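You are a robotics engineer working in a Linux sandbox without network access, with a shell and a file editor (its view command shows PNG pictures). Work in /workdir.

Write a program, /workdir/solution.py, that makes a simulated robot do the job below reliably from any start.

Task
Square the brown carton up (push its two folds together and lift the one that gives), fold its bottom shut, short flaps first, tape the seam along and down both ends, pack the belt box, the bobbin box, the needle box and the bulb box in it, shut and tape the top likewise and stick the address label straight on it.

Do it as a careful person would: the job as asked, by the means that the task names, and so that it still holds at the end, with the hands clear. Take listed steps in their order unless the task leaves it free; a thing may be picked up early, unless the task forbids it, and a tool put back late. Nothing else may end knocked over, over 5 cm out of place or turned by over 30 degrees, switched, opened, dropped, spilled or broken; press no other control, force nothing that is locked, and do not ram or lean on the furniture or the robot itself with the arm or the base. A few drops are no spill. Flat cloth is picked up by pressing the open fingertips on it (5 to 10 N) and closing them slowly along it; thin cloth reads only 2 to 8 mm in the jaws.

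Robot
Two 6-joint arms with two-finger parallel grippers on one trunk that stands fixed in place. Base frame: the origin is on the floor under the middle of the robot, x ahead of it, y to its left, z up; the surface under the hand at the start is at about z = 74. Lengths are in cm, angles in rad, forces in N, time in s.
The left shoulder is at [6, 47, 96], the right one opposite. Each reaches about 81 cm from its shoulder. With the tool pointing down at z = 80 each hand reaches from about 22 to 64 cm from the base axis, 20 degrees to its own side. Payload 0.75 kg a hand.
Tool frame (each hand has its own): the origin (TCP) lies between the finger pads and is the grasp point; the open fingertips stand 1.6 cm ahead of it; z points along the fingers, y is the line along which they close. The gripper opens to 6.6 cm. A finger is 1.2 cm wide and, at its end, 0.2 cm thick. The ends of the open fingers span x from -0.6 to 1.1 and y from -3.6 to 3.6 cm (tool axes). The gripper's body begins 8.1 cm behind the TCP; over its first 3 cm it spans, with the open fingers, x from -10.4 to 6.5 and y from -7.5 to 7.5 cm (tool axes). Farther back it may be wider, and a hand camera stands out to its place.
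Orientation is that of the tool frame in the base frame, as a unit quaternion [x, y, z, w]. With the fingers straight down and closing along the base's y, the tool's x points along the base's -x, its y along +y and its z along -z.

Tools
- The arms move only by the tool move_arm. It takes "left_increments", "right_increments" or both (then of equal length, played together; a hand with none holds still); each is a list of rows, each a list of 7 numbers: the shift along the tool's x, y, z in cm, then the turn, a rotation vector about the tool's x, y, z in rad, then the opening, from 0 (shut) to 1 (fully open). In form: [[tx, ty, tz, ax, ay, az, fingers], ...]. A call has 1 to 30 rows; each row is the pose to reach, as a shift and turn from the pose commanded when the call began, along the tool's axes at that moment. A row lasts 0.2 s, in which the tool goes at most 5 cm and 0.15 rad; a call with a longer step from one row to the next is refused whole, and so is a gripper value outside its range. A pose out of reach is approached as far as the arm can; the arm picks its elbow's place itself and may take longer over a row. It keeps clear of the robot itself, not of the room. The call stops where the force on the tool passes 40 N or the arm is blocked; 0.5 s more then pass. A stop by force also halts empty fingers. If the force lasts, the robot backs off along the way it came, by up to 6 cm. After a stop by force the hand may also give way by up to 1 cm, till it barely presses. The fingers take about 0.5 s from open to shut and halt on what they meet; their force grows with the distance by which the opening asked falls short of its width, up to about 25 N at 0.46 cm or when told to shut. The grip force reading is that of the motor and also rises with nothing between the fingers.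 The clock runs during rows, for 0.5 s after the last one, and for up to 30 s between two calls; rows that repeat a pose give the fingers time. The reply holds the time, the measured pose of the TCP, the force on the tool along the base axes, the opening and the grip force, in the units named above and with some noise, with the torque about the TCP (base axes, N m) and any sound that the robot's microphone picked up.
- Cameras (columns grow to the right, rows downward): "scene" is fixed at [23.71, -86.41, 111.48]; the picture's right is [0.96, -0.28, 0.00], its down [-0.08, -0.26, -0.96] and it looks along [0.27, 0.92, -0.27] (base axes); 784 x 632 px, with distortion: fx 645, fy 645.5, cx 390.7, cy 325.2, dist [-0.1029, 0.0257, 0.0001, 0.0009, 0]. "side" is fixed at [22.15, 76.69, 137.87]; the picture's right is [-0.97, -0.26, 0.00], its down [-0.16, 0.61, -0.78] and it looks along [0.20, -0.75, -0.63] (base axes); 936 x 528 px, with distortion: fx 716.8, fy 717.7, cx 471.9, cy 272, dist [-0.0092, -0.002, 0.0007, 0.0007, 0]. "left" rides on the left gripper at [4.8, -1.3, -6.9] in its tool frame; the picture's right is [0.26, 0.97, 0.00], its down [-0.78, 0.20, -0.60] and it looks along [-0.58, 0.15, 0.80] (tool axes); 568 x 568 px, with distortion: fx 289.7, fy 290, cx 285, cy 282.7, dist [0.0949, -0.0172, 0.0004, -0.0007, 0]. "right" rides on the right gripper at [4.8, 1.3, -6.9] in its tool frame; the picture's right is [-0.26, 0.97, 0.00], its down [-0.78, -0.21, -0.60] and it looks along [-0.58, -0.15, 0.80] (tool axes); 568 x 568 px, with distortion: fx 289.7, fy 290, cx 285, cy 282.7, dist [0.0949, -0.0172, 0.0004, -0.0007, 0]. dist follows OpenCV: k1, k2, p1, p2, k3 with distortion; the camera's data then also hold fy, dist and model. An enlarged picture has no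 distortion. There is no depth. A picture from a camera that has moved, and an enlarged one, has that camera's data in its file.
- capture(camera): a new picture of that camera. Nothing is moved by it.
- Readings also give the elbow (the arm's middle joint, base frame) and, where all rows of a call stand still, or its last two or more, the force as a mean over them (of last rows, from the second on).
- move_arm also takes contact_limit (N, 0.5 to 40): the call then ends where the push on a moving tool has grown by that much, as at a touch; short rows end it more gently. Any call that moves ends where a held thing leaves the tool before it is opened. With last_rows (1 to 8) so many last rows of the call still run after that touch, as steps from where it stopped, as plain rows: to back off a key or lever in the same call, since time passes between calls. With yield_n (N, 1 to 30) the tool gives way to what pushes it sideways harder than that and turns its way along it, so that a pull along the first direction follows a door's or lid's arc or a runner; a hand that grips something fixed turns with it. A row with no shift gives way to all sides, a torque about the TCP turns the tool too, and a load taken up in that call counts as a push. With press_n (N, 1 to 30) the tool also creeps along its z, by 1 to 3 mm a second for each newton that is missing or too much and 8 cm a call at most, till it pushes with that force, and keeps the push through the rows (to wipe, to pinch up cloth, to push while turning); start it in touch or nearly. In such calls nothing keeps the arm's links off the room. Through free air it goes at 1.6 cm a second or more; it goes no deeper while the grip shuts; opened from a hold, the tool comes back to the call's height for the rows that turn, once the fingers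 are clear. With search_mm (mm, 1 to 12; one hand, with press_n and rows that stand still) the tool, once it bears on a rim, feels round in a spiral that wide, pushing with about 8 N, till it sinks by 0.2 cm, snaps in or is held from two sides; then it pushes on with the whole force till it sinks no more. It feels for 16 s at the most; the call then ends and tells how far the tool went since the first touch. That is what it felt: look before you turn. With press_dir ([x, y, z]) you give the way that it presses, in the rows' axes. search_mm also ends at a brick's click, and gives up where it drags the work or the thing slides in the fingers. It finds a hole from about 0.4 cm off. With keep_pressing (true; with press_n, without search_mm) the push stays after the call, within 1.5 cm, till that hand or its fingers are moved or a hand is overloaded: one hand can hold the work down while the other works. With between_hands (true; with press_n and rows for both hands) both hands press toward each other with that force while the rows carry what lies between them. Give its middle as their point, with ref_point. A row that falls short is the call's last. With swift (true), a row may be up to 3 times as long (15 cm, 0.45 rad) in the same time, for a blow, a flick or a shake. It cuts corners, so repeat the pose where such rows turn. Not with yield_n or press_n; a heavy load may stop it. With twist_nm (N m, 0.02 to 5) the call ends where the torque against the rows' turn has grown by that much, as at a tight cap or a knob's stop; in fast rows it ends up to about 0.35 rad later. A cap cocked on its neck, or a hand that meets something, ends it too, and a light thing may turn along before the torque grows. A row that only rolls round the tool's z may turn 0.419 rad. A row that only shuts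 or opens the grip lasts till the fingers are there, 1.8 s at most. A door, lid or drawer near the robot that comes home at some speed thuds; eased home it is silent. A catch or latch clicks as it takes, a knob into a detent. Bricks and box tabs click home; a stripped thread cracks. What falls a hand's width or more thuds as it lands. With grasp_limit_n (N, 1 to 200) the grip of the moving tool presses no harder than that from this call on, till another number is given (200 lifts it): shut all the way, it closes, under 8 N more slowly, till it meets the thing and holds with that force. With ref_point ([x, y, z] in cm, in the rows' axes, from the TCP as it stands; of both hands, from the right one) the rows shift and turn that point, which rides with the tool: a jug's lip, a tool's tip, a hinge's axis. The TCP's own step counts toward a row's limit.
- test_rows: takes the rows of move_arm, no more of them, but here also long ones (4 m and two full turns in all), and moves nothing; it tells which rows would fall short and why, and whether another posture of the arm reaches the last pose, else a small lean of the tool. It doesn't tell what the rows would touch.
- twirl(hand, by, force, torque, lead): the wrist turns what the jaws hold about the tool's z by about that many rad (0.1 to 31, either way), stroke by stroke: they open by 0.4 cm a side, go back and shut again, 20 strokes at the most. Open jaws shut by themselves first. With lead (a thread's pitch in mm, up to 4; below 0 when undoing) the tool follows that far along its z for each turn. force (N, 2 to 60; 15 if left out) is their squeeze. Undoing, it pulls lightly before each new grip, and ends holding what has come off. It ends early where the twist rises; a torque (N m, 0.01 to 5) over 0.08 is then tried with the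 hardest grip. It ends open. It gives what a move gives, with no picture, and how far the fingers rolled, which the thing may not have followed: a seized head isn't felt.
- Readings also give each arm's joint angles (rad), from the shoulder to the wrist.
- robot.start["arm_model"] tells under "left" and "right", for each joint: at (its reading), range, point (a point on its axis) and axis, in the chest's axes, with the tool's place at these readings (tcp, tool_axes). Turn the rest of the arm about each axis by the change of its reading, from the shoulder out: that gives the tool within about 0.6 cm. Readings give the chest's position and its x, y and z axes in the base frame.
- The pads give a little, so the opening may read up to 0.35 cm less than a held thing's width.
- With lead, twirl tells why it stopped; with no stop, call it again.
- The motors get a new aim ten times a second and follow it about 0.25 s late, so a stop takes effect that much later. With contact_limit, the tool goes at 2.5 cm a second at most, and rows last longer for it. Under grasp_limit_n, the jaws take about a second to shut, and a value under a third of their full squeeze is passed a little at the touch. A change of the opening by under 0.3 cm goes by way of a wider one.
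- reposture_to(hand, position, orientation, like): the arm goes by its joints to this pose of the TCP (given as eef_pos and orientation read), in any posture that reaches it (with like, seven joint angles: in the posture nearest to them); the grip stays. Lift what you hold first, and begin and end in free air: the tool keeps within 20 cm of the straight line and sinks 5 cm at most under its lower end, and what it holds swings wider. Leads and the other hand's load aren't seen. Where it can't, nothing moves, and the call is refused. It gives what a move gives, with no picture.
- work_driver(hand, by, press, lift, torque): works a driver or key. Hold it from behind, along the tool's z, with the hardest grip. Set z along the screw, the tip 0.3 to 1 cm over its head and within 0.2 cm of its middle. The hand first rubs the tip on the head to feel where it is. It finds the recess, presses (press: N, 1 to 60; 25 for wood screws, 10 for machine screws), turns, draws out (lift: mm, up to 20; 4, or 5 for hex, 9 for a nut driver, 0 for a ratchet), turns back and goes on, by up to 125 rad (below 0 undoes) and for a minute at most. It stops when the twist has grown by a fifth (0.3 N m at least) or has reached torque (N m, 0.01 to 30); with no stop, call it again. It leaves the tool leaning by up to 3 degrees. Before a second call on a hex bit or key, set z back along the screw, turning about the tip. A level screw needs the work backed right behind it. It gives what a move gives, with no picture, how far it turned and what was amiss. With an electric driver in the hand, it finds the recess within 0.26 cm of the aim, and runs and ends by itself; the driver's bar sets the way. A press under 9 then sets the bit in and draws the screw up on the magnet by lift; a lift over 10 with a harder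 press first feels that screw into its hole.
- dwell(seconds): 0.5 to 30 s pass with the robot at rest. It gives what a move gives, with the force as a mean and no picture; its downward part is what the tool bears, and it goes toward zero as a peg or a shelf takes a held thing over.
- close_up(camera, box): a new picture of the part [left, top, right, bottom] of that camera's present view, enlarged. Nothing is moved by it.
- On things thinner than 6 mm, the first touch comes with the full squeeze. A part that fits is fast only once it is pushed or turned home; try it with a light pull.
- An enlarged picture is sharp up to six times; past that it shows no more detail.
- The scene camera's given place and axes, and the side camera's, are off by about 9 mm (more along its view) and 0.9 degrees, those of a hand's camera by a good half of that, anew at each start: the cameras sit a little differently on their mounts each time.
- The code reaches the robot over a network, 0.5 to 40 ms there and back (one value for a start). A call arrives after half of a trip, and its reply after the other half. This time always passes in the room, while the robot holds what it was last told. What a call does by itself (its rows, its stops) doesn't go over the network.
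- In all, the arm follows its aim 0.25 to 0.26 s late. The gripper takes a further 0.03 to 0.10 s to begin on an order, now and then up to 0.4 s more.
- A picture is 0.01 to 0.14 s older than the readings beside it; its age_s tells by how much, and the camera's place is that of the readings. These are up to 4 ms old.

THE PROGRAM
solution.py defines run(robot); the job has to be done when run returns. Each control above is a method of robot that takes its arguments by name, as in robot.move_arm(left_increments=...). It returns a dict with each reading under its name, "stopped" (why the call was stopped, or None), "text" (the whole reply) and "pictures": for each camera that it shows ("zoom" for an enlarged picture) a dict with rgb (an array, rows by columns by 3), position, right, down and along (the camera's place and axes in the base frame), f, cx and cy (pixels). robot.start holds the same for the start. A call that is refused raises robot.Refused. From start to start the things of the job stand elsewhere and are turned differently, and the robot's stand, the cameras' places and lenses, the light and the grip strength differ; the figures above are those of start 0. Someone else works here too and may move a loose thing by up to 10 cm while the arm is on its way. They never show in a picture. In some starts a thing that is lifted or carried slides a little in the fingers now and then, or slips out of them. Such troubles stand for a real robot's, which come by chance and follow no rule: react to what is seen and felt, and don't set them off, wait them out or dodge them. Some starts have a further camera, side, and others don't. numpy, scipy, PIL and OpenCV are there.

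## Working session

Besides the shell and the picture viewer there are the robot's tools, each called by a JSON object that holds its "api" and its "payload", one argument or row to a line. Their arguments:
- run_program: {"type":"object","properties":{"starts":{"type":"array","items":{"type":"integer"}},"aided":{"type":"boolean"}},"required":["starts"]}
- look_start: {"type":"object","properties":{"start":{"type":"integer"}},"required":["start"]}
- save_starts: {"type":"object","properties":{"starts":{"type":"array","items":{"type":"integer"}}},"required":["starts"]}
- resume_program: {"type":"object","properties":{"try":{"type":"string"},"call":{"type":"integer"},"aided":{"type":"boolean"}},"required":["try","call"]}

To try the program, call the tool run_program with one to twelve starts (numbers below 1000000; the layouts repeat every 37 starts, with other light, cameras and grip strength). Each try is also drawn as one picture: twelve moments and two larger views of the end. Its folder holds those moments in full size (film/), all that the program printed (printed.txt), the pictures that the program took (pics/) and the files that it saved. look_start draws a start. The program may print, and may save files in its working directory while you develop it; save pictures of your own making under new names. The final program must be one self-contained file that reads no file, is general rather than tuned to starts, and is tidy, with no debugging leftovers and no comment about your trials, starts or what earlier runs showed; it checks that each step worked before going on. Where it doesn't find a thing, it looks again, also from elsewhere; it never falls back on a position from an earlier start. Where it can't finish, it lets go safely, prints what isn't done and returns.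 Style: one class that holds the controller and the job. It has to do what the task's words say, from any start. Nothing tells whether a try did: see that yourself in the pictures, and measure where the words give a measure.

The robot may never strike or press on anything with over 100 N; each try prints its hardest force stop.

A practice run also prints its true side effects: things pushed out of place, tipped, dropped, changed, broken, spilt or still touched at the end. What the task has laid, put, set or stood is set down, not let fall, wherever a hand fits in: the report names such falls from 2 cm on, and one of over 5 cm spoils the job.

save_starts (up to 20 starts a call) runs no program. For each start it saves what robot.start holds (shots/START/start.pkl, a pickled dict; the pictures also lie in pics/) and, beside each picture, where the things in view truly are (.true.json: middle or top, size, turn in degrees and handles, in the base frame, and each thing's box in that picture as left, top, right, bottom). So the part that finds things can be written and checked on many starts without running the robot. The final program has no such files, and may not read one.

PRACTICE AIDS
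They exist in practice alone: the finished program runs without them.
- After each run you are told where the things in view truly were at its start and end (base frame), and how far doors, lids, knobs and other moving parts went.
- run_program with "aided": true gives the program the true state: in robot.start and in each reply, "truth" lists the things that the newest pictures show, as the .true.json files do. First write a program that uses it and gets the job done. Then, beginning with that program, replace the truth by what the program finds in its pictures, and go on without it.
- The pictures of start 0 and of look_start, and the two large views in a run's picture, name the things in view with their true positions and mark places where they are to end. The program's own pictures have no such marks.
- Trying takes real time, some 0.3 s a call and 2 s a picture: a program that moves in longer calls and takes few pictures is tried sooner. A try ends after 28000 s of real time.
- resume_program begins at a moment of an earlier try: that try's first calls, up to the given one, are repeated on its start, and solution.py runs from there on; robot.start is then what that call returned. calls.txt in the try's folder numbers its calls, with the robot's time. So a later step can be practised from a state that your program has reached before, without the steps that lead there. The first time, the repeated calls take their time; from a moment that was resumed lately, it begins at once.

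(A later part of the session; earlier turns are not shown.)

```bash
cd /workdir; g(){ grep -E "^   gun \[|^ G |heard|bare|^== .*tape the" $1 | grep -v "Could" | sed -E 's/ +/ /g; s/ ! [0-9]+ \[.heard:/   >/; s/ K \[.*\] -?[0-9]+ g/ g/; s/#[0-9]+ //' | grep -v approach | cut -c1-105; }; g runs/100_start23/log.txt | sed -n 1,27p;  echo ...; g runs/100_start23/log.txt | tail -75 | head -42; echo ======; g runs/100_start27/log.txt | awk '/gun \[/{n++} n==1||n==3||n==4'
```

```text
 gun [ 0.7 0. -0.2 0.9 -4.8 -0.6] [[195, 232], [18, 21]]
 G felt est [-12.5 0.2 -5.3] true [-12.7 0.6 -5. ] axis [-0. 0.] b -21/-15 g 2.35 cmd [-9.8 -0.4 -5. ]
 G stroke est [-12. 0.2 0.2] true [-12.5 0.9 0.4] axis [-1. 1.] b -21/-14 g 2.44 cmd [-9.6 -0.4 -0.1]
   > rip']
 G felt est [-12.5 -0.6 -5.4] true [-12.7 0. -5.2] axis [-0. 1.] b -21/-15 g 2.38 cmd [-9.6 -1.3 -4.9]
 G stroke est [-12.1 -0.5 -0.1] true [-12.6 0.3 0. ] axis [-0. 1.] b -21/-14 g 2.44 cmd [-9.6 -1.3 -0.1]
   > snap']
 G stroke est [-2.1 -0.2 0.5] true [-1.1 6.7 2. ] axis [ 1. 20.] b 5/4 g 2.18 cmd [-2.3 0.4 -0.7]
   > rip, snap']
 G stroke est [-2. -0.8 -0.4] true [-0.4 7.6 2.1] axis [ 2. 25.] b 5/3 g 2.21 cmd [-2.3 -0.5 -0.8]
 G stroke est [-1.8 0.5 0.1] true [0.4 7.8 2. ] axis [ 1. 21.] b 5/1 g 2.24 cmd [-2.3 1.3 -0.7]
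   > rip, rip']
 G stroke est [-1.8 -2. -0.2] true [0.4 5.4 1.9] axis [ 1. 22.] b 5/1 g 2.24 cmd [-2.3 -1.3 -0.8]
   > snap']
 G at 10 est [12. -1.7 -0.9] true [12. 2.3 -0.8] axis [ 0. 11.] b 15/13 g 2.21 cmd [11.2 -1.5 -1.3]
 G felt est [12.5 -3.7 -2.2] true [12.6 1.3 -2.3] axis [16. -1.] b 58/49 g 2.46 cmd [10.8 -3.5 -1.2]
 G stroke est [12.1 -3.8 -6.1] true [12.7 2.8 -6. ] axis [20. 2.] b 58/48 g 2.46 cmd [10.2 -3.4 -6.3]
 G felt est [11.6 -4.5 -1.2] true [12.6 2.3 -1.2] axis [21. 3.] b 58/47 g 2.55 cmd [10. -4.3 -0.5]
 G stroke est [11.7 -4.6 -6.1] true [12.8 3.8 -5.1] axis [24. 7.] b 58/48 g 2.44 cmd [10.2 -4.2 -6.3]
 G felt est [11.6 -2.9 -0.3] true [12.5 4.9 0.3] axis [21. 7.] b 58/48 g 2.46 cmd [10.1 -2.7 -0.5]
 G stroke est [11.8 -3.1 -5.4] true [13. 6.2 -3.8] axis [26. 8.] b 58/49 g 2.32 cmd [10.2 -2.6 -6.3]
 G felt est [11.6 -5.4 -1.4] true [12.7 3. -0.4] axis [21. 10.] b 59/49 g 2.41 cmd [10. -5. -0.5]
 G stroke est [11.6 -5.3 -6.2] true [13. 4. -4.6] axis [26. 9.] b 58/49 g 2.32 cmd [10.1 -4.9 -6.3]
 G cut est [21.7 -0.3 5.2] true [22.5 2.4 4.8] axis [-0. 5.] b 11/7 g 2.18 cmd [22. 0. 5.]
== 11 tape the bottom #390
 bare right 0.0 [1.3]
 gun [ 0.6 0. -0.3 0.3 -2.9 -0.5] [[115, 131], [16, 18]]
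...
 G stroke est [12.1 -0.3 -5.8] true [12.7 3.9 -5.5] axis [17. -1.] b 57/49 g 2.44 cmd [10.4 0. -6.3]
   > rip']
 G felt est [11.5 -2.3 -1.3] true [12.4 1.7 -1.4] axis [17. 1.] b 59/49 g 2.55 cmd [10.1 -2.4 -0.5]
   > snap']
 G stroke est [11.7 -2.6 -6.1] true [12.7 2.6 -5.9] axis [19. 1.] b 58/49 g 2.49 cmd [10.2 -2.3 -6.3]
 G cut est [21.5 0. 5.2] true [23.1 0.5 4.3] axis [1. 1.] b 11/7 g 2.27 cmd [22. -0. 5.]
== 11 tape the bottom #535
 gun [ 0.5 -0. -0.2 0.3 -3.4 -0.6] [[111, 128], [14, 19]]
   > rip']
 G felt est [-12.5 0.1 -5.4] true [-12.7 -0.4 -5.5] axis [1. 0.] b -21/-14 g 2.35 cmd [-10. -0.1 -5.2]
   > snap, rip']
 G stroke est [-12.1 0.3 -0.5] true [-12.6 0.1 -0.7] axis [0. 1.] b -21/-14 g 2.41 cmd [-9.5 -0.2 -0.2]
   > rip, rip, rip']
 G stroke est [-2.8 -0. 1.5] true [-1.6 1. 1.4] axis [1. 3.] b 6/6 g 2.18 cmd [-2.4 1.6 -0.7]
   > rip, snap']
 G at 10 est [11.3 1.1 -0.7] true [12. 1.8 -1. ] axis [0. 4.] b 15/14 g 2.21 cmd [10.9 1.3 -1.2]
   > rip']
 G felt est [12. -0.8 -1.7] true [12.6 1.4 -1.7] axis [11. -2.] b 58/50 g 2.52 cmd [10.3 -1. -0.8]
   > snap']
 G stroke est [11.9 -1. -6.3] true [12.7 2.2 -6.2] axis [15. -2.] b 58/49 g 2.49 cmd [10.2 -0.8 -6.4]
   > rip']
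 G felt est [11.7 -1.8 -0.9] true [12.6 1.2 -1. ] axis [13. -1.] b 58/49 g 2.52 cmd [10.1 -1.8 -0.6]
   > snap']
 G stroke est [11.9 -2.1 -5.8] true [12.7 2. -5.6] axis [16. -1.] b 58/49 g 2.44 cmd [10.2 -1.6 -6.4]
 G cut est [21.6 -0.1 5.7] true [23.4 0.9 5. ] axis [1. 1.] b 10/7 g 2.21 cmd [22. 0. 5.]
== 29 tape the top #879
 bare left 1.0 [6.5 9.7]
 gun [ 0.7 0. -0.4 0.4 -3.1 -0.6] [[112, 129], [17, 20]]
   > rip']
 G felt est [-12.5 -0. -5.2] true [-12.6 0.3 -5.3] axis [ 2. -0.] b -21/-15 g 2.32 cmd [-9.9 -0.1 -5.1]
   > snap, rip']
 G stroke est [-12.1 0.1 -0.3] true [-12.6 0.8 -0.5] axis [2. 1.] b -21/-14 g 2.38 cmd [-9.5 -0.1 -0.2]
   > snap, rip']
 G stroke est [-2.6 0.1 1.5] true [-1.4 1.6 1.4] axis [2. 4.] b 6/5 g 2.18 cmd [-2.5 1.6 -0.7]
 G stroke est [-2.3 -0.8 0.9] true [-0.7 4.1 1.7] axis [ 3. 14.] b 6/4 g 2.18 cmd [-2.5 0.7 -0.7]
 G stroke est [-2.6 0.9 1.5] true [-1.5 2. 1.4] axis [2. 2.] b 6/5 g 2.18 cmd [-2.5 2.5 -0.7]
   > rip, rip']
 G stroke est [-2.4 -1.5 1.3] true [-0.6 0.7 1.4] axis [2. 6.] b 6/3 g 2.21 cmd [-2.5 -0.1 -0.8]
   > rip, snap']
 G at 10 est [11.4 -0.9 -0.8] true [11.9 -0.5 -1.1] axis [2. 4.] b 15/13 g 2.21 cmd [10.9 -0.4 -1.3]
 G felt est [11.7 -2.7 -1.6] true [12.5 0.3 -1.7] axis [17. -2.] b 59/49 g 2.55 cmd [10.3 -2.8 -0.8]
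   > rip, snap']
======
 gun [ 0.3 -0. -0.8 0.4 0.1 -1.4] [[110, 128], [14, 16]]
 G felt est [-12.5 0.3 -5.4] true [-12.7 0.1 -5.5] axis [0. 0.] b -21/-16 g 2.3 cmd [-9.7 -0.3 -4.9]
   > rip']
 G stroke est [-12.3 0.3 -0.3] true [-12.7 0.2 -0.6] axis [0. 0.] b -21/-15 g 2.32 cmd [-9.6 -0.3 -0.1]
   > rip, rip, rip']
 G stroke est [-2.7 -0.1 1.7] true [-1.9 0.1 1.5] axis [1. 0.] b 6/5 g 2.17 cmd [-2.4 1.4 -0.8]
   > rip, rip, rip']
 G at 10 est [ 9.9 -0.8 1.3] true [8. 1. 1.5] axis [1. 4.] b 16/21 g 2.31 cmd [11. 1.1 -1.3]
 G felt est [12.5 -0.8 -1.3] true [12.4 1.6 -1.3] axis [ 9. -1.] b 57/49 g 2.39 cmd [10.6 -1. -1. ]
   > snap']
 G stroke est [12.4 -1. -5.6] true [12.5 2.8 -5.6] axis [15. -1.] b 57/48 g 2.39 cmd [10.3 -0.8 -6.4]
 G felt est [12.5 -1.5 -1.6] true [12.4 1.7 -1.4] axis [11. 2.] b 58/49 g 2.41 cmd [10.3 -1.8 -0.8]
 G stroke est [12.4 -1.7 -6.4] true [12.6 2.5 -6.1] axis [15. 1.] b 58/48 g 2.41 cmd [10.2 -1.6 -6.4]
 G felt est [12.4 -0.1 -0.9] true [12.4 3.5 -0.6] axis [12. 2.] b 58/48 g 2.44 cmd [10.4 -0.2 -0.7]
 G stroke est [12.5 -0.4 -5.6] true [12.6 4.6 -5. ] axis [17. 2.] b 57/48 g 2.39 cmd [10.3 -0. -6.4]
 G felt est [11.9 -2.2 -1.5] true [12.4 2.5 -1.2] axis [16. 4.] b 58/48 g 2.45 cmd [10.1 -2.5 -0.5]
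 G stroke est [12.1 -2.4 -6.2] true [12.7 3.5 -5.4] axis [20. 4.] b 58/48 g 2.38 cmd [10.2 -2.3 -6.4]
 G cut est [21.8 0.3 5. ] true [23. 0.9 4.5] axis [-0. 1.] b 10/6 g 2.24 cmd [22. 0. 5.]
== 11 tape the bottom #374
 bare left 0.0 [-1.3 1.3]
 gun [ 0.5 -0. -0.7 0.3 -0.6 -1.3] [[112, 130], [15, 18]]
   > rip']
 G felt est [-12.5 0.2 -5.7] true [-12.7 0.5 -5.7] axis [1. 1.] b -21/-17 g 2.31 cmd [-9.7 -0.2 -5.1]
   > snap, rip']
 G stroke est [-12.2 0.3 -0.8] true [-12.9 1.2 -1. ] axis [1. 3.] b -21/-15 g 2.32 cmd [-9.3 -0.2 -0.2]
   > snap, rip, rip, rip']
 G stroke est [-2.7 0.2 1.6] true [-2.3 0.6 1.4] axis [2. 1.] b 6/5 g 2.17 cmd [-2.4 1.7 -0.9]
   > rip, rip, rip']
 G at 10 est [10. -0.6 1.6] true [8.7 0.6 1.4] axis [1. 2.] b 16/17 g 2.18 cmd [10.9 1.4 -1.4]
   > rip']
   > rip']
 G felt est [12.5 -0.9 -2. ] true [12.3 0.4 -2.6] axis [ 6. -2.] b 58/52 g 2.3 cmd [10.3 -1. -0.9]
   > rip, snap, rip']
 G stroke est [12.4 -0.9 -6.7] true [12.4 0.6 -7.6] axis [ 7. -2.] b 57/50 g 2.32 cmd [10.1 -0.8 -6.4]
   > snap']
 G cut est [18.6 0.1 0.5] true [19.7 2.2 0. ] axis [3. 4.] b 16/11 g 2.23 cmd [19. -0. 1.]
== 29 tape the top #837
 bare right 0.0 [1.3]
 gun [ 0.2 -0. -0.7 0.3 -0.5 -1.1] [[107, 126], [14, 17]]
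   > rip']
 G felt est [-12.5 -0. -5.3] true [-12.7 -0. -5.6] axis [1. 0.] b -21/-16 g 2.32 cmd [-9.9 -0.1 -5.2]
   > snap, rip']
 G stroke est [-12.2 0.3 -0.5] true [-12.9 0.5 -1. ] axis [0. 1.] b -21/-15 g 2.35 cmd [-9.4 -0.2 -0.2]
   > rip, rip, rip']
 G stroke est [-2.8 -0.2 1.6] true [-2. 0. 1.4] axis [ 1. -0.] b 6/5 g 2.18 cmd [-2.5 1.7 -0.9]
   > rip, rip, rip']
 G at 10 est [ 9.7 -0.7 1.3] true [ 8.1 -0. 1.4] axis [1. 2.] b 16/21 g 2.32 cmd [10.9 1.4 -1.5]
   > rip']
   > rip']
 G felt est [12.4 -0.9 -1.1] true [12.4 0.7 -0.9] axis [ 9. -2.] b 58/49 g 2.44 cmd [10.3 -1. -0.9]
   > rip, snap']
 G stroke est [12.4 -1.1 -5.5] true [12.4 1.5 -5.2] axis [13. -2.] b 57/48 g 2.42 cmd [10. -0.9 -6.4]
 G cut est [21.5 0.6 5.9] true [23. 0.2 5.3] axis [ 1. -2.] b 10/6 g 2.23 cmd [22. 0. 5.]
== 29 tape the top #946
 bare left 0.0 [1.3]
```

```bash
cd /workdir && wc -l lib/*.py && cat lib/job.py | sed -n 1,420p
```

```text
    43 lib/base.py
   447 lib/core.py
    90 lib/ctl.py
   105 lib/dev.py
   167 lib/dj.py
    18 lib/dj_v1.py
  1106 lib/job.py
    30 lib/job0.py
   175 lib/job_v1.py
   266 lib/job_v2.py
   850 lib/job_v3.py
   972 lib/job_v4.py
   993 lib/job_v5.py
  1056 lib/job_v6.py
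   409 lib/see.py
    26 lib/vis.py
  6753 total
from see import *
from collections import Counter
from functools import partial

LEDGE, FOLD = -HINGE[LONG] - FLAP, 11.7
UPSIDE_DOWN, UPRIGHT, CLASP = 86.6, 79.3, 82.95
BENT, ROOF, SPREAD = 133, 54, -35
# where each box lies along the carton, and on what height
SLOTS = {"belt box": (-3.0, 74.7), "bobbin box": (3.1, 74.7), "needle box": (0, 77.5), "bulb box": (0, 79.9)}
SHORT_STEPS = (0, 15, 30, 45, 60, 75, 90, 105, 120, 135, 145, 155)
TOP, END = 5.3, 11.35
ROLLER, ROLLER_RADIUS = np.array([13.7, -3.2, 0.1]), 1.2
# the way the roller goes when the gun's handle gives between the jaws
PRY = np.array([0.16, 0.99, 0])
GUN_SPHERES = np.array([(-13.5, 0, 0, 2), (-10, 0, 0, 2), (3.4, 2.65, 0, 6), (13.7, -3.2, 1.5, 1.7), (13.7, -3.2, -1.5, 1.7), (10.5, -1.2, 0, 3)])
GUN_GRIP = tip([-6.2, 0, -2.3], axes(-Z + X * 0.05, -Y))
GUN_WIDTH, GUN_SAG, GUN_NOSE = 2.3, 49, np.array([15, -3.2, -2.9])
GUN_HELD = inv(tip([-5.7, 0, -1.7], axes(-Z * np.cos(rad(GUN_SAG)) + X * np.sin(rad(GUN_SAG)), -Y)))
BITE, LABEL_SPOT = 1.6, frame((0, 3.3), 180, TOP)
TAPE_WAY = [(-15, 2.5, -10), (-15, -5, -20), (-12.5, 0.5, -20), (-10, 1.2, 0), (0, 1.2, 14), (11.8, 1.2, 45), (13.7, -0.4, 57), (12.5, -6, 57),
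            (14.5, -6.5, 30), (18, -5, 22), (19, 1, 15)]


def nearby(centre, *steps):
    """Places on a grid round a centre, the nearest first; an angle of 3 degrees counts like 1 cm."""
    moves = np.stack(np.meshgrid(*steps), -1).reshape(-1, 3)
    return [frame(p[:2], p[2]) for p in centre + moves[np.argsort(np.linalg.norm(moves / [1, 1, 3], axis=1), kind="stable")]]


def at_fold(h, skew, tilt, roll=1, gap=0.0, drop=0.5):
    """The fingers' flank against the lying carton's left or right fold."""
    s, f = OWN[h], rad(skew)
    point = np.array([0, s * (FOLD + gap), TABLE + 0.2]) + (h == RIGHT) * np.array([0, -15 * np.cos(f), 15 * np.sin(f) - drop])
    return tip(point, axes(-Z - Y * s * np.tan(rad(tilt)), X * s * roll))


def lower_tip(T):
    return np.array([0, -3.4 * np.sign(T[2, 1]), TIP])


def under_fold(skew, tilt, along, roll, gap=0.0):
    """The lower one of the open fingers under the lying carton's right fold."""
    f = rad(skew)
    return tip([along, -10.8 - 15 * np.cos(f) - gap, TABLE + 15 * np.sin(f)], axes(-Z + Y * np.tan(rad(tilt)), Y * roll), -3.4 * roll)


def on_ledge(pitch, turn, roll, back=0.0, height=BOARD):
    """The lower one of the open fingers at the strip of the lower layer that sticks out at the flat carton's near edge."""
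    R = rot(-Z * rad(turn)) @ axes(X * np.cos(rad(pitch)) - Z * np.sin(rad(pitch)), Z * roll)
    return tip([LEDGE - back - 0.6 * np.sin(rad(turn)), -1.5, TABLE + height], R, -3.4 * roll)


def on_upper_flap(skew, across, azimuth, roll, pitch, depth):
    """The jaws on the near flap of the lying sleeve's upper wall, in the sleeve's frame."""
    return tip([across, 7.5 * np.sin(rad(skew)) + BOARD / 2, LEDGE + depth], axes([np.tan(rad(azimuth)), -np.tan(rad(pitch)), 1], Y * roll))


def flap(kind, sign, angle):
    """The frame in the middle of an upper flap's hinge: x along it, y out of the outer face, z toward the free edge."""
    n, f = np.eye(3)[kind] * sign, rad(angle)
    return pose(n * HALF[kind] + Z * HINGE[kind], axes(Z * np.cos(f) - n * np.sin(f), n * np.cos(f) + Z * np.sin(f)))


def on_short_flap(h, angle, slant, gap=0.3):
    s = OWN[h]
    inward = np.interp(angle, [0, 90, 150], [20, 25, 0] if h == LEFT else [5, 8, 0])
    slant, across = np.interp(angle, [0, 150], [10, slant]), np.interp(angle, [90, 150], [0, (slant - 4) / 6])
    point = apply(flap(SHORT, s, angle), [0, gap, np.interp(angle, [0, 90, 135], [6.3, 5, 4])])
    return tip(point + Y * s * across, axes(-Z - X * s * np.tan(rad(inward)) + Y * s * np.tan(rad(slant)), -X * s))


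def on_long_flap(h, K, angle, gap=0.3):
    point = apply(K @ flap(LONG, -OWN[h], angle), [0, gap, np.interp(angle, [0, 90], [6.3, 5])])
    return tip(point, lean(-90, np.interp(angle, [0, 90], [30, 38])) if h == LEFT else lean(90, 40))


def beside_seam(K, height=0.0, along=3):
    return K @ tip([along, -6.3, TOP + height], lean(104, 38))


def astride(K, height, pitch, turn):
    """The open left fingers on both sides of the seam, pointing along it to its far end."""
    return K @ tip([4.5, 0, TOP + height], lean(180 + turn, pitch))


def on_wall(h, T, turned, slant, gap=0.0):
    """The fingertips at the middle of a long wall while the carton turns over; the left ones turn with it."""
    point = np.array([0, -OWN[h] * (8.2 + gap), 0])
    if h == LEFT:
        pitch = rad(36) * np.cos(rad(turned))
        return T @ tip(point, rot(Y * rad(slant)) @ axes(Y * np.cos(pitch) - Z * np.sin(pitch), X))
    facing = np.degrees(np.arctan2(-T[1, 1], -T[0, 1]))
    return tip(apply(T, point), lean(90 + (facing - 90) * (0.25 + slant / 60), 35))


def gun_at(along, height, angle):
    """The gun in the carton's frame, its roller at a point over the seam; the angle leans its handle forward."""
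    x, y = rot(Y * rad(angle)) @ -Z, rot(Y * rad(angle)) @ -X
    R = np.c_[x, y, np.cross(x, y)]
    return pose([along, 0, TOP + height] - R @ ROLLER, R)


def label_at(along, height, pitch):
    """The label with its pinched point at a place, that end sloping down toward the free one."""
    return pose([along, 0, height], rot(Y * rad(pitch))) @ pose(X * (LABEL[0] / 2 - BITE))


def hanging_label(sag):
    """The pinched third of the label and the rest, which hangs from it."""
    length, width = LABEL
    return {"label end": block([-length / 3, 0, 0], [length / 3, width, 0.02]),
            **placed(pose(-X * length / 6, rot(Y * rad(sag))), {"label": block([length / 3, 0, 0], [length * 2 / 3, width, 0.02])})}


def gun_spheres(held):
    return np.c_[apply(held, GUN_SPHERES[:, :3]), GUN_SPHERES[:, 3]]


class Job(Eyes):
    def __init__(self, robot):
        super().__init__(robot)
        self.done, self.level, self.feet, self.upper = 0, UPSIDE_DOWN, 0, (0, 0)
        self.gun_home, self.gun_out, self.pried, self.bound_for, self.way_back = None, False, 0.0, None, {}

    # ---- the order of the work

    def steps(self):
        """What there is to do, how it is done, and how many steps to go back where it fails."""
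        def shut(side):
            return [(f"move the carton to shut its {side}", self.to_work, 0), (f"fold the short {side} flaps", self.fold_short_flaps, 1),
                    (f"fold the long {side} flaps", self.fold_long_flaps, 1), ("take the tape gun", self.take_gun, 0),
                    (f"hold the {side} shut", self.hold_flaps, 1), (f"tape the {side}", self.tape, 2),
                    ("put the tape gun back", self.return_gun, 0), (f"check the {side}'s tape", self.check_tape, 4)]

        def pack(name):
            return [(f"pack the {name}", partial(self.pack_box, name), 0), (f"see the {name} in the carton", partial(self.check_box, name), 1)]

        return [("find the things", self.survey, 0), ("ease the carton's creases", self.loosen, 0), ("push its folds together", self.squeeze, 1),
                ("stand it up", self.stand_up, 0), ("square it", self.square_up, 0), *shut("bottom"),
                ("turn the carton over", self.turn_over, 0), ("spread its flaps", self.spread_flaps, 0),
                *[step for name in BOXES for step in pack(name)], *shut("top"),
                ("take the address label", self.take_label, 0), ("lay it on the carton", self.lay_label, 1), ("press it on", self.press_label, 0)]

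    def work(self):
        steps, failures = self.steps(), Counter()
        while self.done < len(steps):
            what, step, back = steps[self.done]
            try:
                step()
                self.done += 1
                self.save(what)
            except (Stuck, ValueError, self.robot.Refused) as trouble:
                print(f"Could not {what}: {trouble}.")
                self.trouble(what)
                failures[self.done] += 1
                self.let_go()
                if failures[self.done] > 3:
                    print("Not done:", "; ".join(what for what, _, _ in steps[self.done:]) + ".")
                    return
                self.done -= back
        print("The carton is packed, taped and labelled.")

    def let_go(self):
        """Puts down what the hands hold and takes them out of the way."""
        actions = [self.set_back, *[partial(self.withdraw, h) for h in (RIGHT, LEFT)], self.return_gun, *[partial(self.park, h) for h in HANDS]]
        for action in actions:
            with suppress(Stuck, self.robot.Refused):
                action()

    def set_back(self):
        """Takes a held thing back along the way by which it was lifted, and lets go of it there."""
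        ways, self.way_back = self.way_back, {}
        if ways and all(self.grips(h, self.held_width) for h in ways):
            h = next(iter(ways))
            i = int(np.argmin([span(self.at(h), T, 5, 0.5) for T in ways[h]]))
            if len(ways) == 1:
                self.travel(h, ways[h][i], margin=1, ignore=self.held_name)
            self.move(**{h: way[i::-1] for h, way in ways.items()}, speed=5, hold=1)

    def withdraw(self, h):
        """Backs a hand out of whatever it touches; unless it has the tape gun, it opens a little first."""
        if not (h == RIGHT and self.has_gun()):
            self.move(grip={h: min(self.gap(h) / FULL_GAP + 0.15, 1)}, hold=2)
            self.load[h] = np.zeros((0, 4))
        T = self.goal(h)
        ways = [[T, shift(T, Z * up - T[:3, 2] * back), shift(T, Z * (up + rise) - T[:3, 2] * back)]
                for rise in (11, 7, 3) for up, back in ((1, 4), (3, 1), (1, 1))]
        self.move(**{h: self.best(ways, lambda way: self.rate(h, way[1:], ("carton",)), enough=0.5)[0]}, speed=5)

    def grips(self, h, width):
        return max(width - 0.6, width / 4) < self.gap(h) < max(width + 0.4, 1.7)

    def lift(self, name, width, **ways):
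        """Checks that the shut jaws hold a thing that wide, and notes the way by which it can be set back."""
        self.say("gaps", [self.gap(h) for h in ways])
        if not all(self.grips(h, width) for h in ways):
            raise Stuck(f"the jaws missed the {name}")
        self.way_back, self.held_name, self.held_width = ways, name, width

    def release(self, **openings):
        self.move(grip=openings, hold=2)
        self.way_back = {}
        for h in openings:
            self.load[h] = np.zeros((0, 4))

    # ---- choosing places and ways

    def room_for(self, solids):
        """How far the carton, given as blocks, stays from the other things and from toppling over the table's edge."""
        others = [solid for name, solid in self.solids.items() if not name.startswith(("carton", "table"))]
        points = np.concatenate([apply(T, np.array(grid((-1, -0.5, 0, 0.5, 1), (0,), (-1, 1)))[:, :3] * half) for T, half in solids.values()])
        return min(block_distances(points, others).min(), block_distances(corners(dict(enumerate(others))), solids.values()).min(),
                   points[:, 0].mean() - self.edge - 4.5)

    def around(self, T, solids):
        """The known solids with the carton elsewhere."""
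        return {**{name: solid for name, solid in self.solids.items() if not name.startswith("carton")}, **placed(T, solids)}

    def pick_way(self, h, T, ways, enough=1.5, **options):
        """The roomiest of some ways that are given in the frame T, and its room."""
        return self.best(ways, lambda way: self.rate(h, T @ np.array(way), **options), enough=enough)

    def line_up(self, T, choose, find, openings):
        """Brings hands to the start of their ways at a thing and looks again, till the thing is where it was expected."""
        def approach():
            for h, way in ways.items():
                if self.opening[h] != openings[h] or span(self.goal(h), T @ way[0], 2, 0.12) > 1:
                    self.travel(h, T @ way[0], opening=openings[h], margin=1.5)
            self.settle(*ways)

        for attempt in range(4):
            ways = {h: way for h in openings for way, room in [choose(h, T)] if room > -1.5}
            if len(ways) < len(openings):
                raise Stuck("the hands have no room to work")
            approach()
            expected, T = T, find()
            if span(expected, T, 1.5, 0.1) < 1:
                approach()
                return T, ways
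        raise Stuck("a thing does not stay in its place")

    def glances(self, *hands):
        return [self.look("scene")] + [self.look(h) for h in hands if self.gap(h) > 3.5]

    # ---- squaring up

    def find_lying(self, skew=None, hands=HANDS, leeway=(12, 12, 20, 8, 0.01)):
        guess = np.r_[self.places["carton"][:3], self.places["carton"][3] if skew is None else skew, 0]
        x = self.find("carton", RIGHT, lying_carton, "brown", guess, leeway, self.glances(*hands))
        self.note("carton", frame(x[:2], x[2]), lying_carton(*x[3:]))
        return frame(x[:2], x[2])

    def expect_carton(self, T, *shape):
        self.places["carton"] = np.r_[T[:2, 3], heading(T), shape]

    def fold_way(self, h, L):
        """Down to the table beside a fold."""
        ways = [[shift(at_fold(h, FLAT, tilt, roll, 1), Z * z) for z in (4, 0)]
                for roll in (-OWN[h], OWN[h]) for tilt in ((17, 10) if h == LEFT else (25, 21, 17, 13))]
        return self.pick_way(h, L, ways, 1.1, ignore=("arm", "carton", "table"), opening=0.7)

    def drag_way(self, h, L, goal):
        """Down onto the flat carton near a fold, and along with it to a goal."""
        steps = [(inv(L) @ blend(L, goal, share), z) for share, z in ((0, 4), (0, 0.6), (0.1, 0.6), (0.5, 0.6), (1, 0.6))]
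        ways = [[T @ shift(at_fold(h, FLAT, tilt, roll, -4), [along, 0, z]) for T, z in steps]
                for tilt in (8, 16, 24) for along in (0, -5) for roll in (-OWN[h], OWN[h])]
        return self.pick_way(h, L, ways, ignore=("arm", "carton", "table"), opening=0.7)

    def ledge_way(self, L):
        ways = [[on_ledge(pitch, turn, roll, *at) for at in ((2, 3.5), (2, 0), (-0.5, BOARD))]
                for turn in (0, 20, 40) for pitch in (38, 44) for roll in (1, -1)]
        return self.pick_way(LEFT, L, ways, 0.9, ignore=("arm", "carton"), touch=("table",), opening=1)

    def hook_way(self, L):
        ways = [[shift(under_fold(0, tilt, along, roll, 1.4), Z * z) for z in (4, 0)]
                + [under_fold(skew, tilt + skew, along, roll) for skew in (0, 7, 14, 20)]
                for tilt in (32, 27, 22) for along in (0, -3, 3) for roll in (1, -1)]
        return self.pick_way(RIGHT, L, ways, 0.6, ignore=("arm", "carton", "table"), opening=1)

    def push(self, h, T, force, point=(0, 0, TIP)):
        return self.loaded(h, T, np.asarray(force, float), point)

    def between_folds(self, h, L, way, force, skew=FLAT, extra=-3 * Z):
        """The pose at which a hand, that came by this way, presses on its fold of the lying carton."""
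        R = way[0][:3, :3]
        roll = np.sign(R[0, 1]) * OWN[h]
        tilt = np.interp(skew, [25, 70], [np.degrees(np.arccos(-R[2, 2])), 26 if h == RIGHT or roll < 0 else 38])
        T = L @ at_fold(h, skew, tilt, roll, 0, np.interp(skew, [20, 70], [0.5, 1.7]))
        return self.push(h, shift(T, Z * np.interp(skew, [50, 62], [0, 1.2 * (h == LEFT)])), -OWN[h] * force * L[:3, 1] + extra)

    def tips_apart(self):
        return np.linalg.norm(self.tip_at(LEFT) - self.tip_at(RIGHT))

    def make_room(self):
        """Presses on the flat carton and slides it to where the hands have room to open it."""
        shapes = [lying_carton(skew) for skew in (FLAT, 16, 30)]
        ratings = (*[lambda L, shape=shape: self.room_for(placed(L, shape)) - 0.3 for shape in shapes],
                   *[lambda L, h=h: self.fold_way(h, L)[1] - 0.2 for h in HANDS], lambda L: self.ledge_way(L)[1], lambda L: self.hook_way(L)[1] + 0.3)
        x = self.places["carton"]
        L = frame(x[:2], x[2])
        goal, room = self.best(nearby(x[:3], np.arange(-4, 11), np.arange(-7, 6), np.arange(-20, 17, 4)), *ratings, enough=0.9)
        self.say("place", x[:3], goal[:2, 3], heading(goal), room)
        for attempt in range(4):
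            if self.best([L], *ratings)[1] > room - 0.6:
                break
            L, ways = self.line_up(L, lambda h, L: self.drag_way(h, L, goal), self.find_lying, {LEFT: 0.7, RIGHT: 0.7})
            ways = {h: L @ np.array(self.drag_way(h, L, goal)[0]) for h in HANDS}
            self.move(**{h: [way[0], self.push(h, way[1], -5 * Z)] for h, way in ways.items()}, speed=5, hold=1)
            self.mark("pressed")
            self.move(**{h: [self.push(h, T, np.clip((way[-1] - way[1])[:3, 3], -1.5, 1.5) - 5 * Z) for T in way[2:]] for h, way in ways.items()}, speed=4, hold=1)
            self.mark("slid")
            self.move(**{h: [shift(self.at(h), Z * z) for z in (0.5, 4)] for h in HANDS})
            self.expect_carton(goal, FLAT)
            L = self.find_lying()
            self.say("dragged to", self.places["carton"])
        return L

    def touch_table(self, h, above, table, point=(0, 0, TIP)):
        """Sets a fingertip down on the table, and tells by how much that is higher than at the given pose."""
        self.move(**{h: [above, self.push(h, table, -4 * Z, point)]}, speed=4, hold=1)
        return apply(self.at(h), point)[2] - apply(table, point)[2]

    def skim(self, h, level, direction, *distances):
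        """Leads a fingertip along just over the table; one that leans would jam if it slid on it."""
        self.move(**{h: level}, speed=3)
        self.creep(h, *(shift(level, direction * d) for d in distances))

    def pin_ledge(self, L, way):
        """Slides the left fingertip onto the ledge and presses it down; tells whether it is there."""
        above, table, ledge = L @ np.array(way)
        blade, ahead = lower_tip(table), L[:3, 0]
        floor = TABLE + self.touch_table(LEFT, above, table, blade)
        self.skim(LEFT, shift(table, Z * (floor - TABLE + 0.65)), ahead, 0.6, 1.2, 1.8, 3.0)
        self.mark("edge")
        self.move(left=self.push(LEFT, shift(self.at(LEFT), -Z * 0.3), ahead * 1.5 - Z * 11, blade), speed=3, hold=1)
        self.mark("pin")
        self.say("floor", floor, "pin", apply(self.at(LEFT), blade)[2] - floor)
        return apply(self.at(LEFT), blade)[2] - floor < 0.6

    def loosen(self):
        """Eases the creases: a left fingertip holds the lower layer down while the right fold is lifted."""
        for attempt in range(4):
            L, ways = self.line_up(self.make_room(), lambda h, L: self.ledge_way(L) if h == LEFT else self.hook_way(L),
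                                   self.find_lying, {LEFT: 1.0, RIGHT: 1.0})
            hook, pinned = L @ np.array(ways[RIGHT]), self.pin_ledge(L, ways[LEFT])
            if pinned:
                rise = Z * (self.touch_table(RIGHT, *hook[:2], lower_tip(hook[1])) + 0.3)
                self.skim(RIGHT, shift(hook[1], rise), L[:3, 1], 0.4, 0.9, 1.4)
                self.mark("hooked")
                arc = zip([shift(hook[2], rise), *hook[3:]], (-0.5, 1, 1, 1))
                self.move(right=[self.push(RIGHT, T, L[:3, 1] * 5 + Z * up, lower_tip(T)) for T, up in arc], speed=4, hold=1)
                self.mark("lift")
                self.call("dwell", seconds=10)
                self.move(right=[*hook[-2:0:-1], hook[0]], speed=6)
            self.move(left=[shift(self.at(LEFT), Z * 0.4), shift(self.at(LEFT), Z * 0.6 - L[:3, 0] * 1.5), L @ ways[LEFT][0]], speed=4)
            self.find_lying(FLAT + 1)
            if pinned:
                return
        raise Stuck("the carton's creases could not be eased")

    def squeeze(self):
        """Pushes the two folds together and lifts the right one."""
        def go(*steps):
            self.move(**{h: [self.between_folds(h, L, ways[h], force, skew, Z * np.interp(skew, [FLAT, 12, 45, 54], lifts))
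                             for skew, force in steps] for h, lifts in ((LEFT, (-7, -7, -4, 0)), (RIGHT, (-1, 2, 2, 0)))}, speed=4, hold=1)

        def insist(condition, trouble):
            self.say("tips apart", self.tips_apart())
            if not condition:
                self.move(**{h: [shift(self.at(h), L[:3, 1] * OWN[h] * 0.5 + Z * z) for z in (0.3, 4)] for h in HANDS}, speed=5)
                self.find_lying(leeway=(8, 8, 20, 12, 0.01))
                raise Stuck(trouble)

        x = self.places["carton"]
        L, ways = self.line_up(frame(x[:2], x[2]), self.fold_way, self.find_lying, {LEFT: 0.7, RIGHT: 0.7})
        rises = {h: self.touch_table(h, *L @ np.array(ways[h])) for h in HANDS}
        self.mark("on table")
        insist(max(rises.values()) < 0.9, "the fingers do not get down beside the folds")
        slack = apply(inv(L), self.tip_at(LEFT))[1] - FOLD
        self.skim(RIGHT, shift(L @ ways[RIGHT][1], Z * (rises[RIGHT] + 0.3)), L[:3, 1], *np.linspace(0.4, 1.2 + slack, 3))
        self.mark("skimmed")
        L = L @ pose([0, slack, rises[LEFT] / 2])
        for force in (4, 12):
            go((FLAT, force))
            insist(self.tips_apart() > 37, "the fingers slip over the folds")
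        self.mark("clamp")
        go((12, 12), (22, 12), (32, 11), (45, 8))
        self.mark("45")
        insist(33 < self.tips_apart() < 36.3, "the carton did not open")
        go((54, 6), (62, 4), (70, 3), (82, 2))
        self.mark("80")
        self.call("dwell", seconds=20)
        self.move(right=[self.between_folds(RIGHT, L, ways[RIGHT], 0, skew, 0) for skew in (70, 55, 40)])
        self.move(left=[shift(self.at(LEFT), L[:3, 1] * 0.8 + Z * z) for z in (1, 5)], right=shift(self.goal(RIGHT), Z * 1.5 - L[:3, 1] * 3.5))
        self.find_lying(40, leeway=(6, 6, 15, 15, 0.01))
        self.mark("rest")
        if self.places["carton"][3] < 24:
            raise Stuck("the carton fell flat again")

    # ---- the standing carton

    def carton(self):
        return frame(self.places["carton"][:2], self.places["carton"][2], self.level)

    def expect_flaps(self, short, long):
        self.upper = short, long
        self.note("carton", self.carton(), standing_carton(90, self.upper, self.feet))

    def find_standing(self, K=None, skew=90, doubt=2, hands=HANDS):
        """Looks for the standing carton near a pose; doubt is how many degrees its skew may be off, and much doubt calls for a wider view."""
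        def shape(skew, *upper):
            return placed(pose(Z * self.level), standing_carton(skew, upper, self.feet))

        K = self.carton() if K is None else K
        if doubt > 5:
            self.note("carton", shift(K, -Z * self.level), shape(skew, *self.upper))
        views = [self.look_from(h, K[:3, 3], 36) for h in HANDS] + [self.look("scene")] if doubt > 5 else self.glances(*hands)
        x = self.find("carton", RIGHT, shape, "brown", np.r_[K[:2, 3], heading(K), skew, np.resize(self.upper, 4)],
                      (12, 12, 20, doubt, 8, 8, 8, 8), views)
        self.note("carton", frame(x[:2], x[2]), shape(*x[3:]))
```

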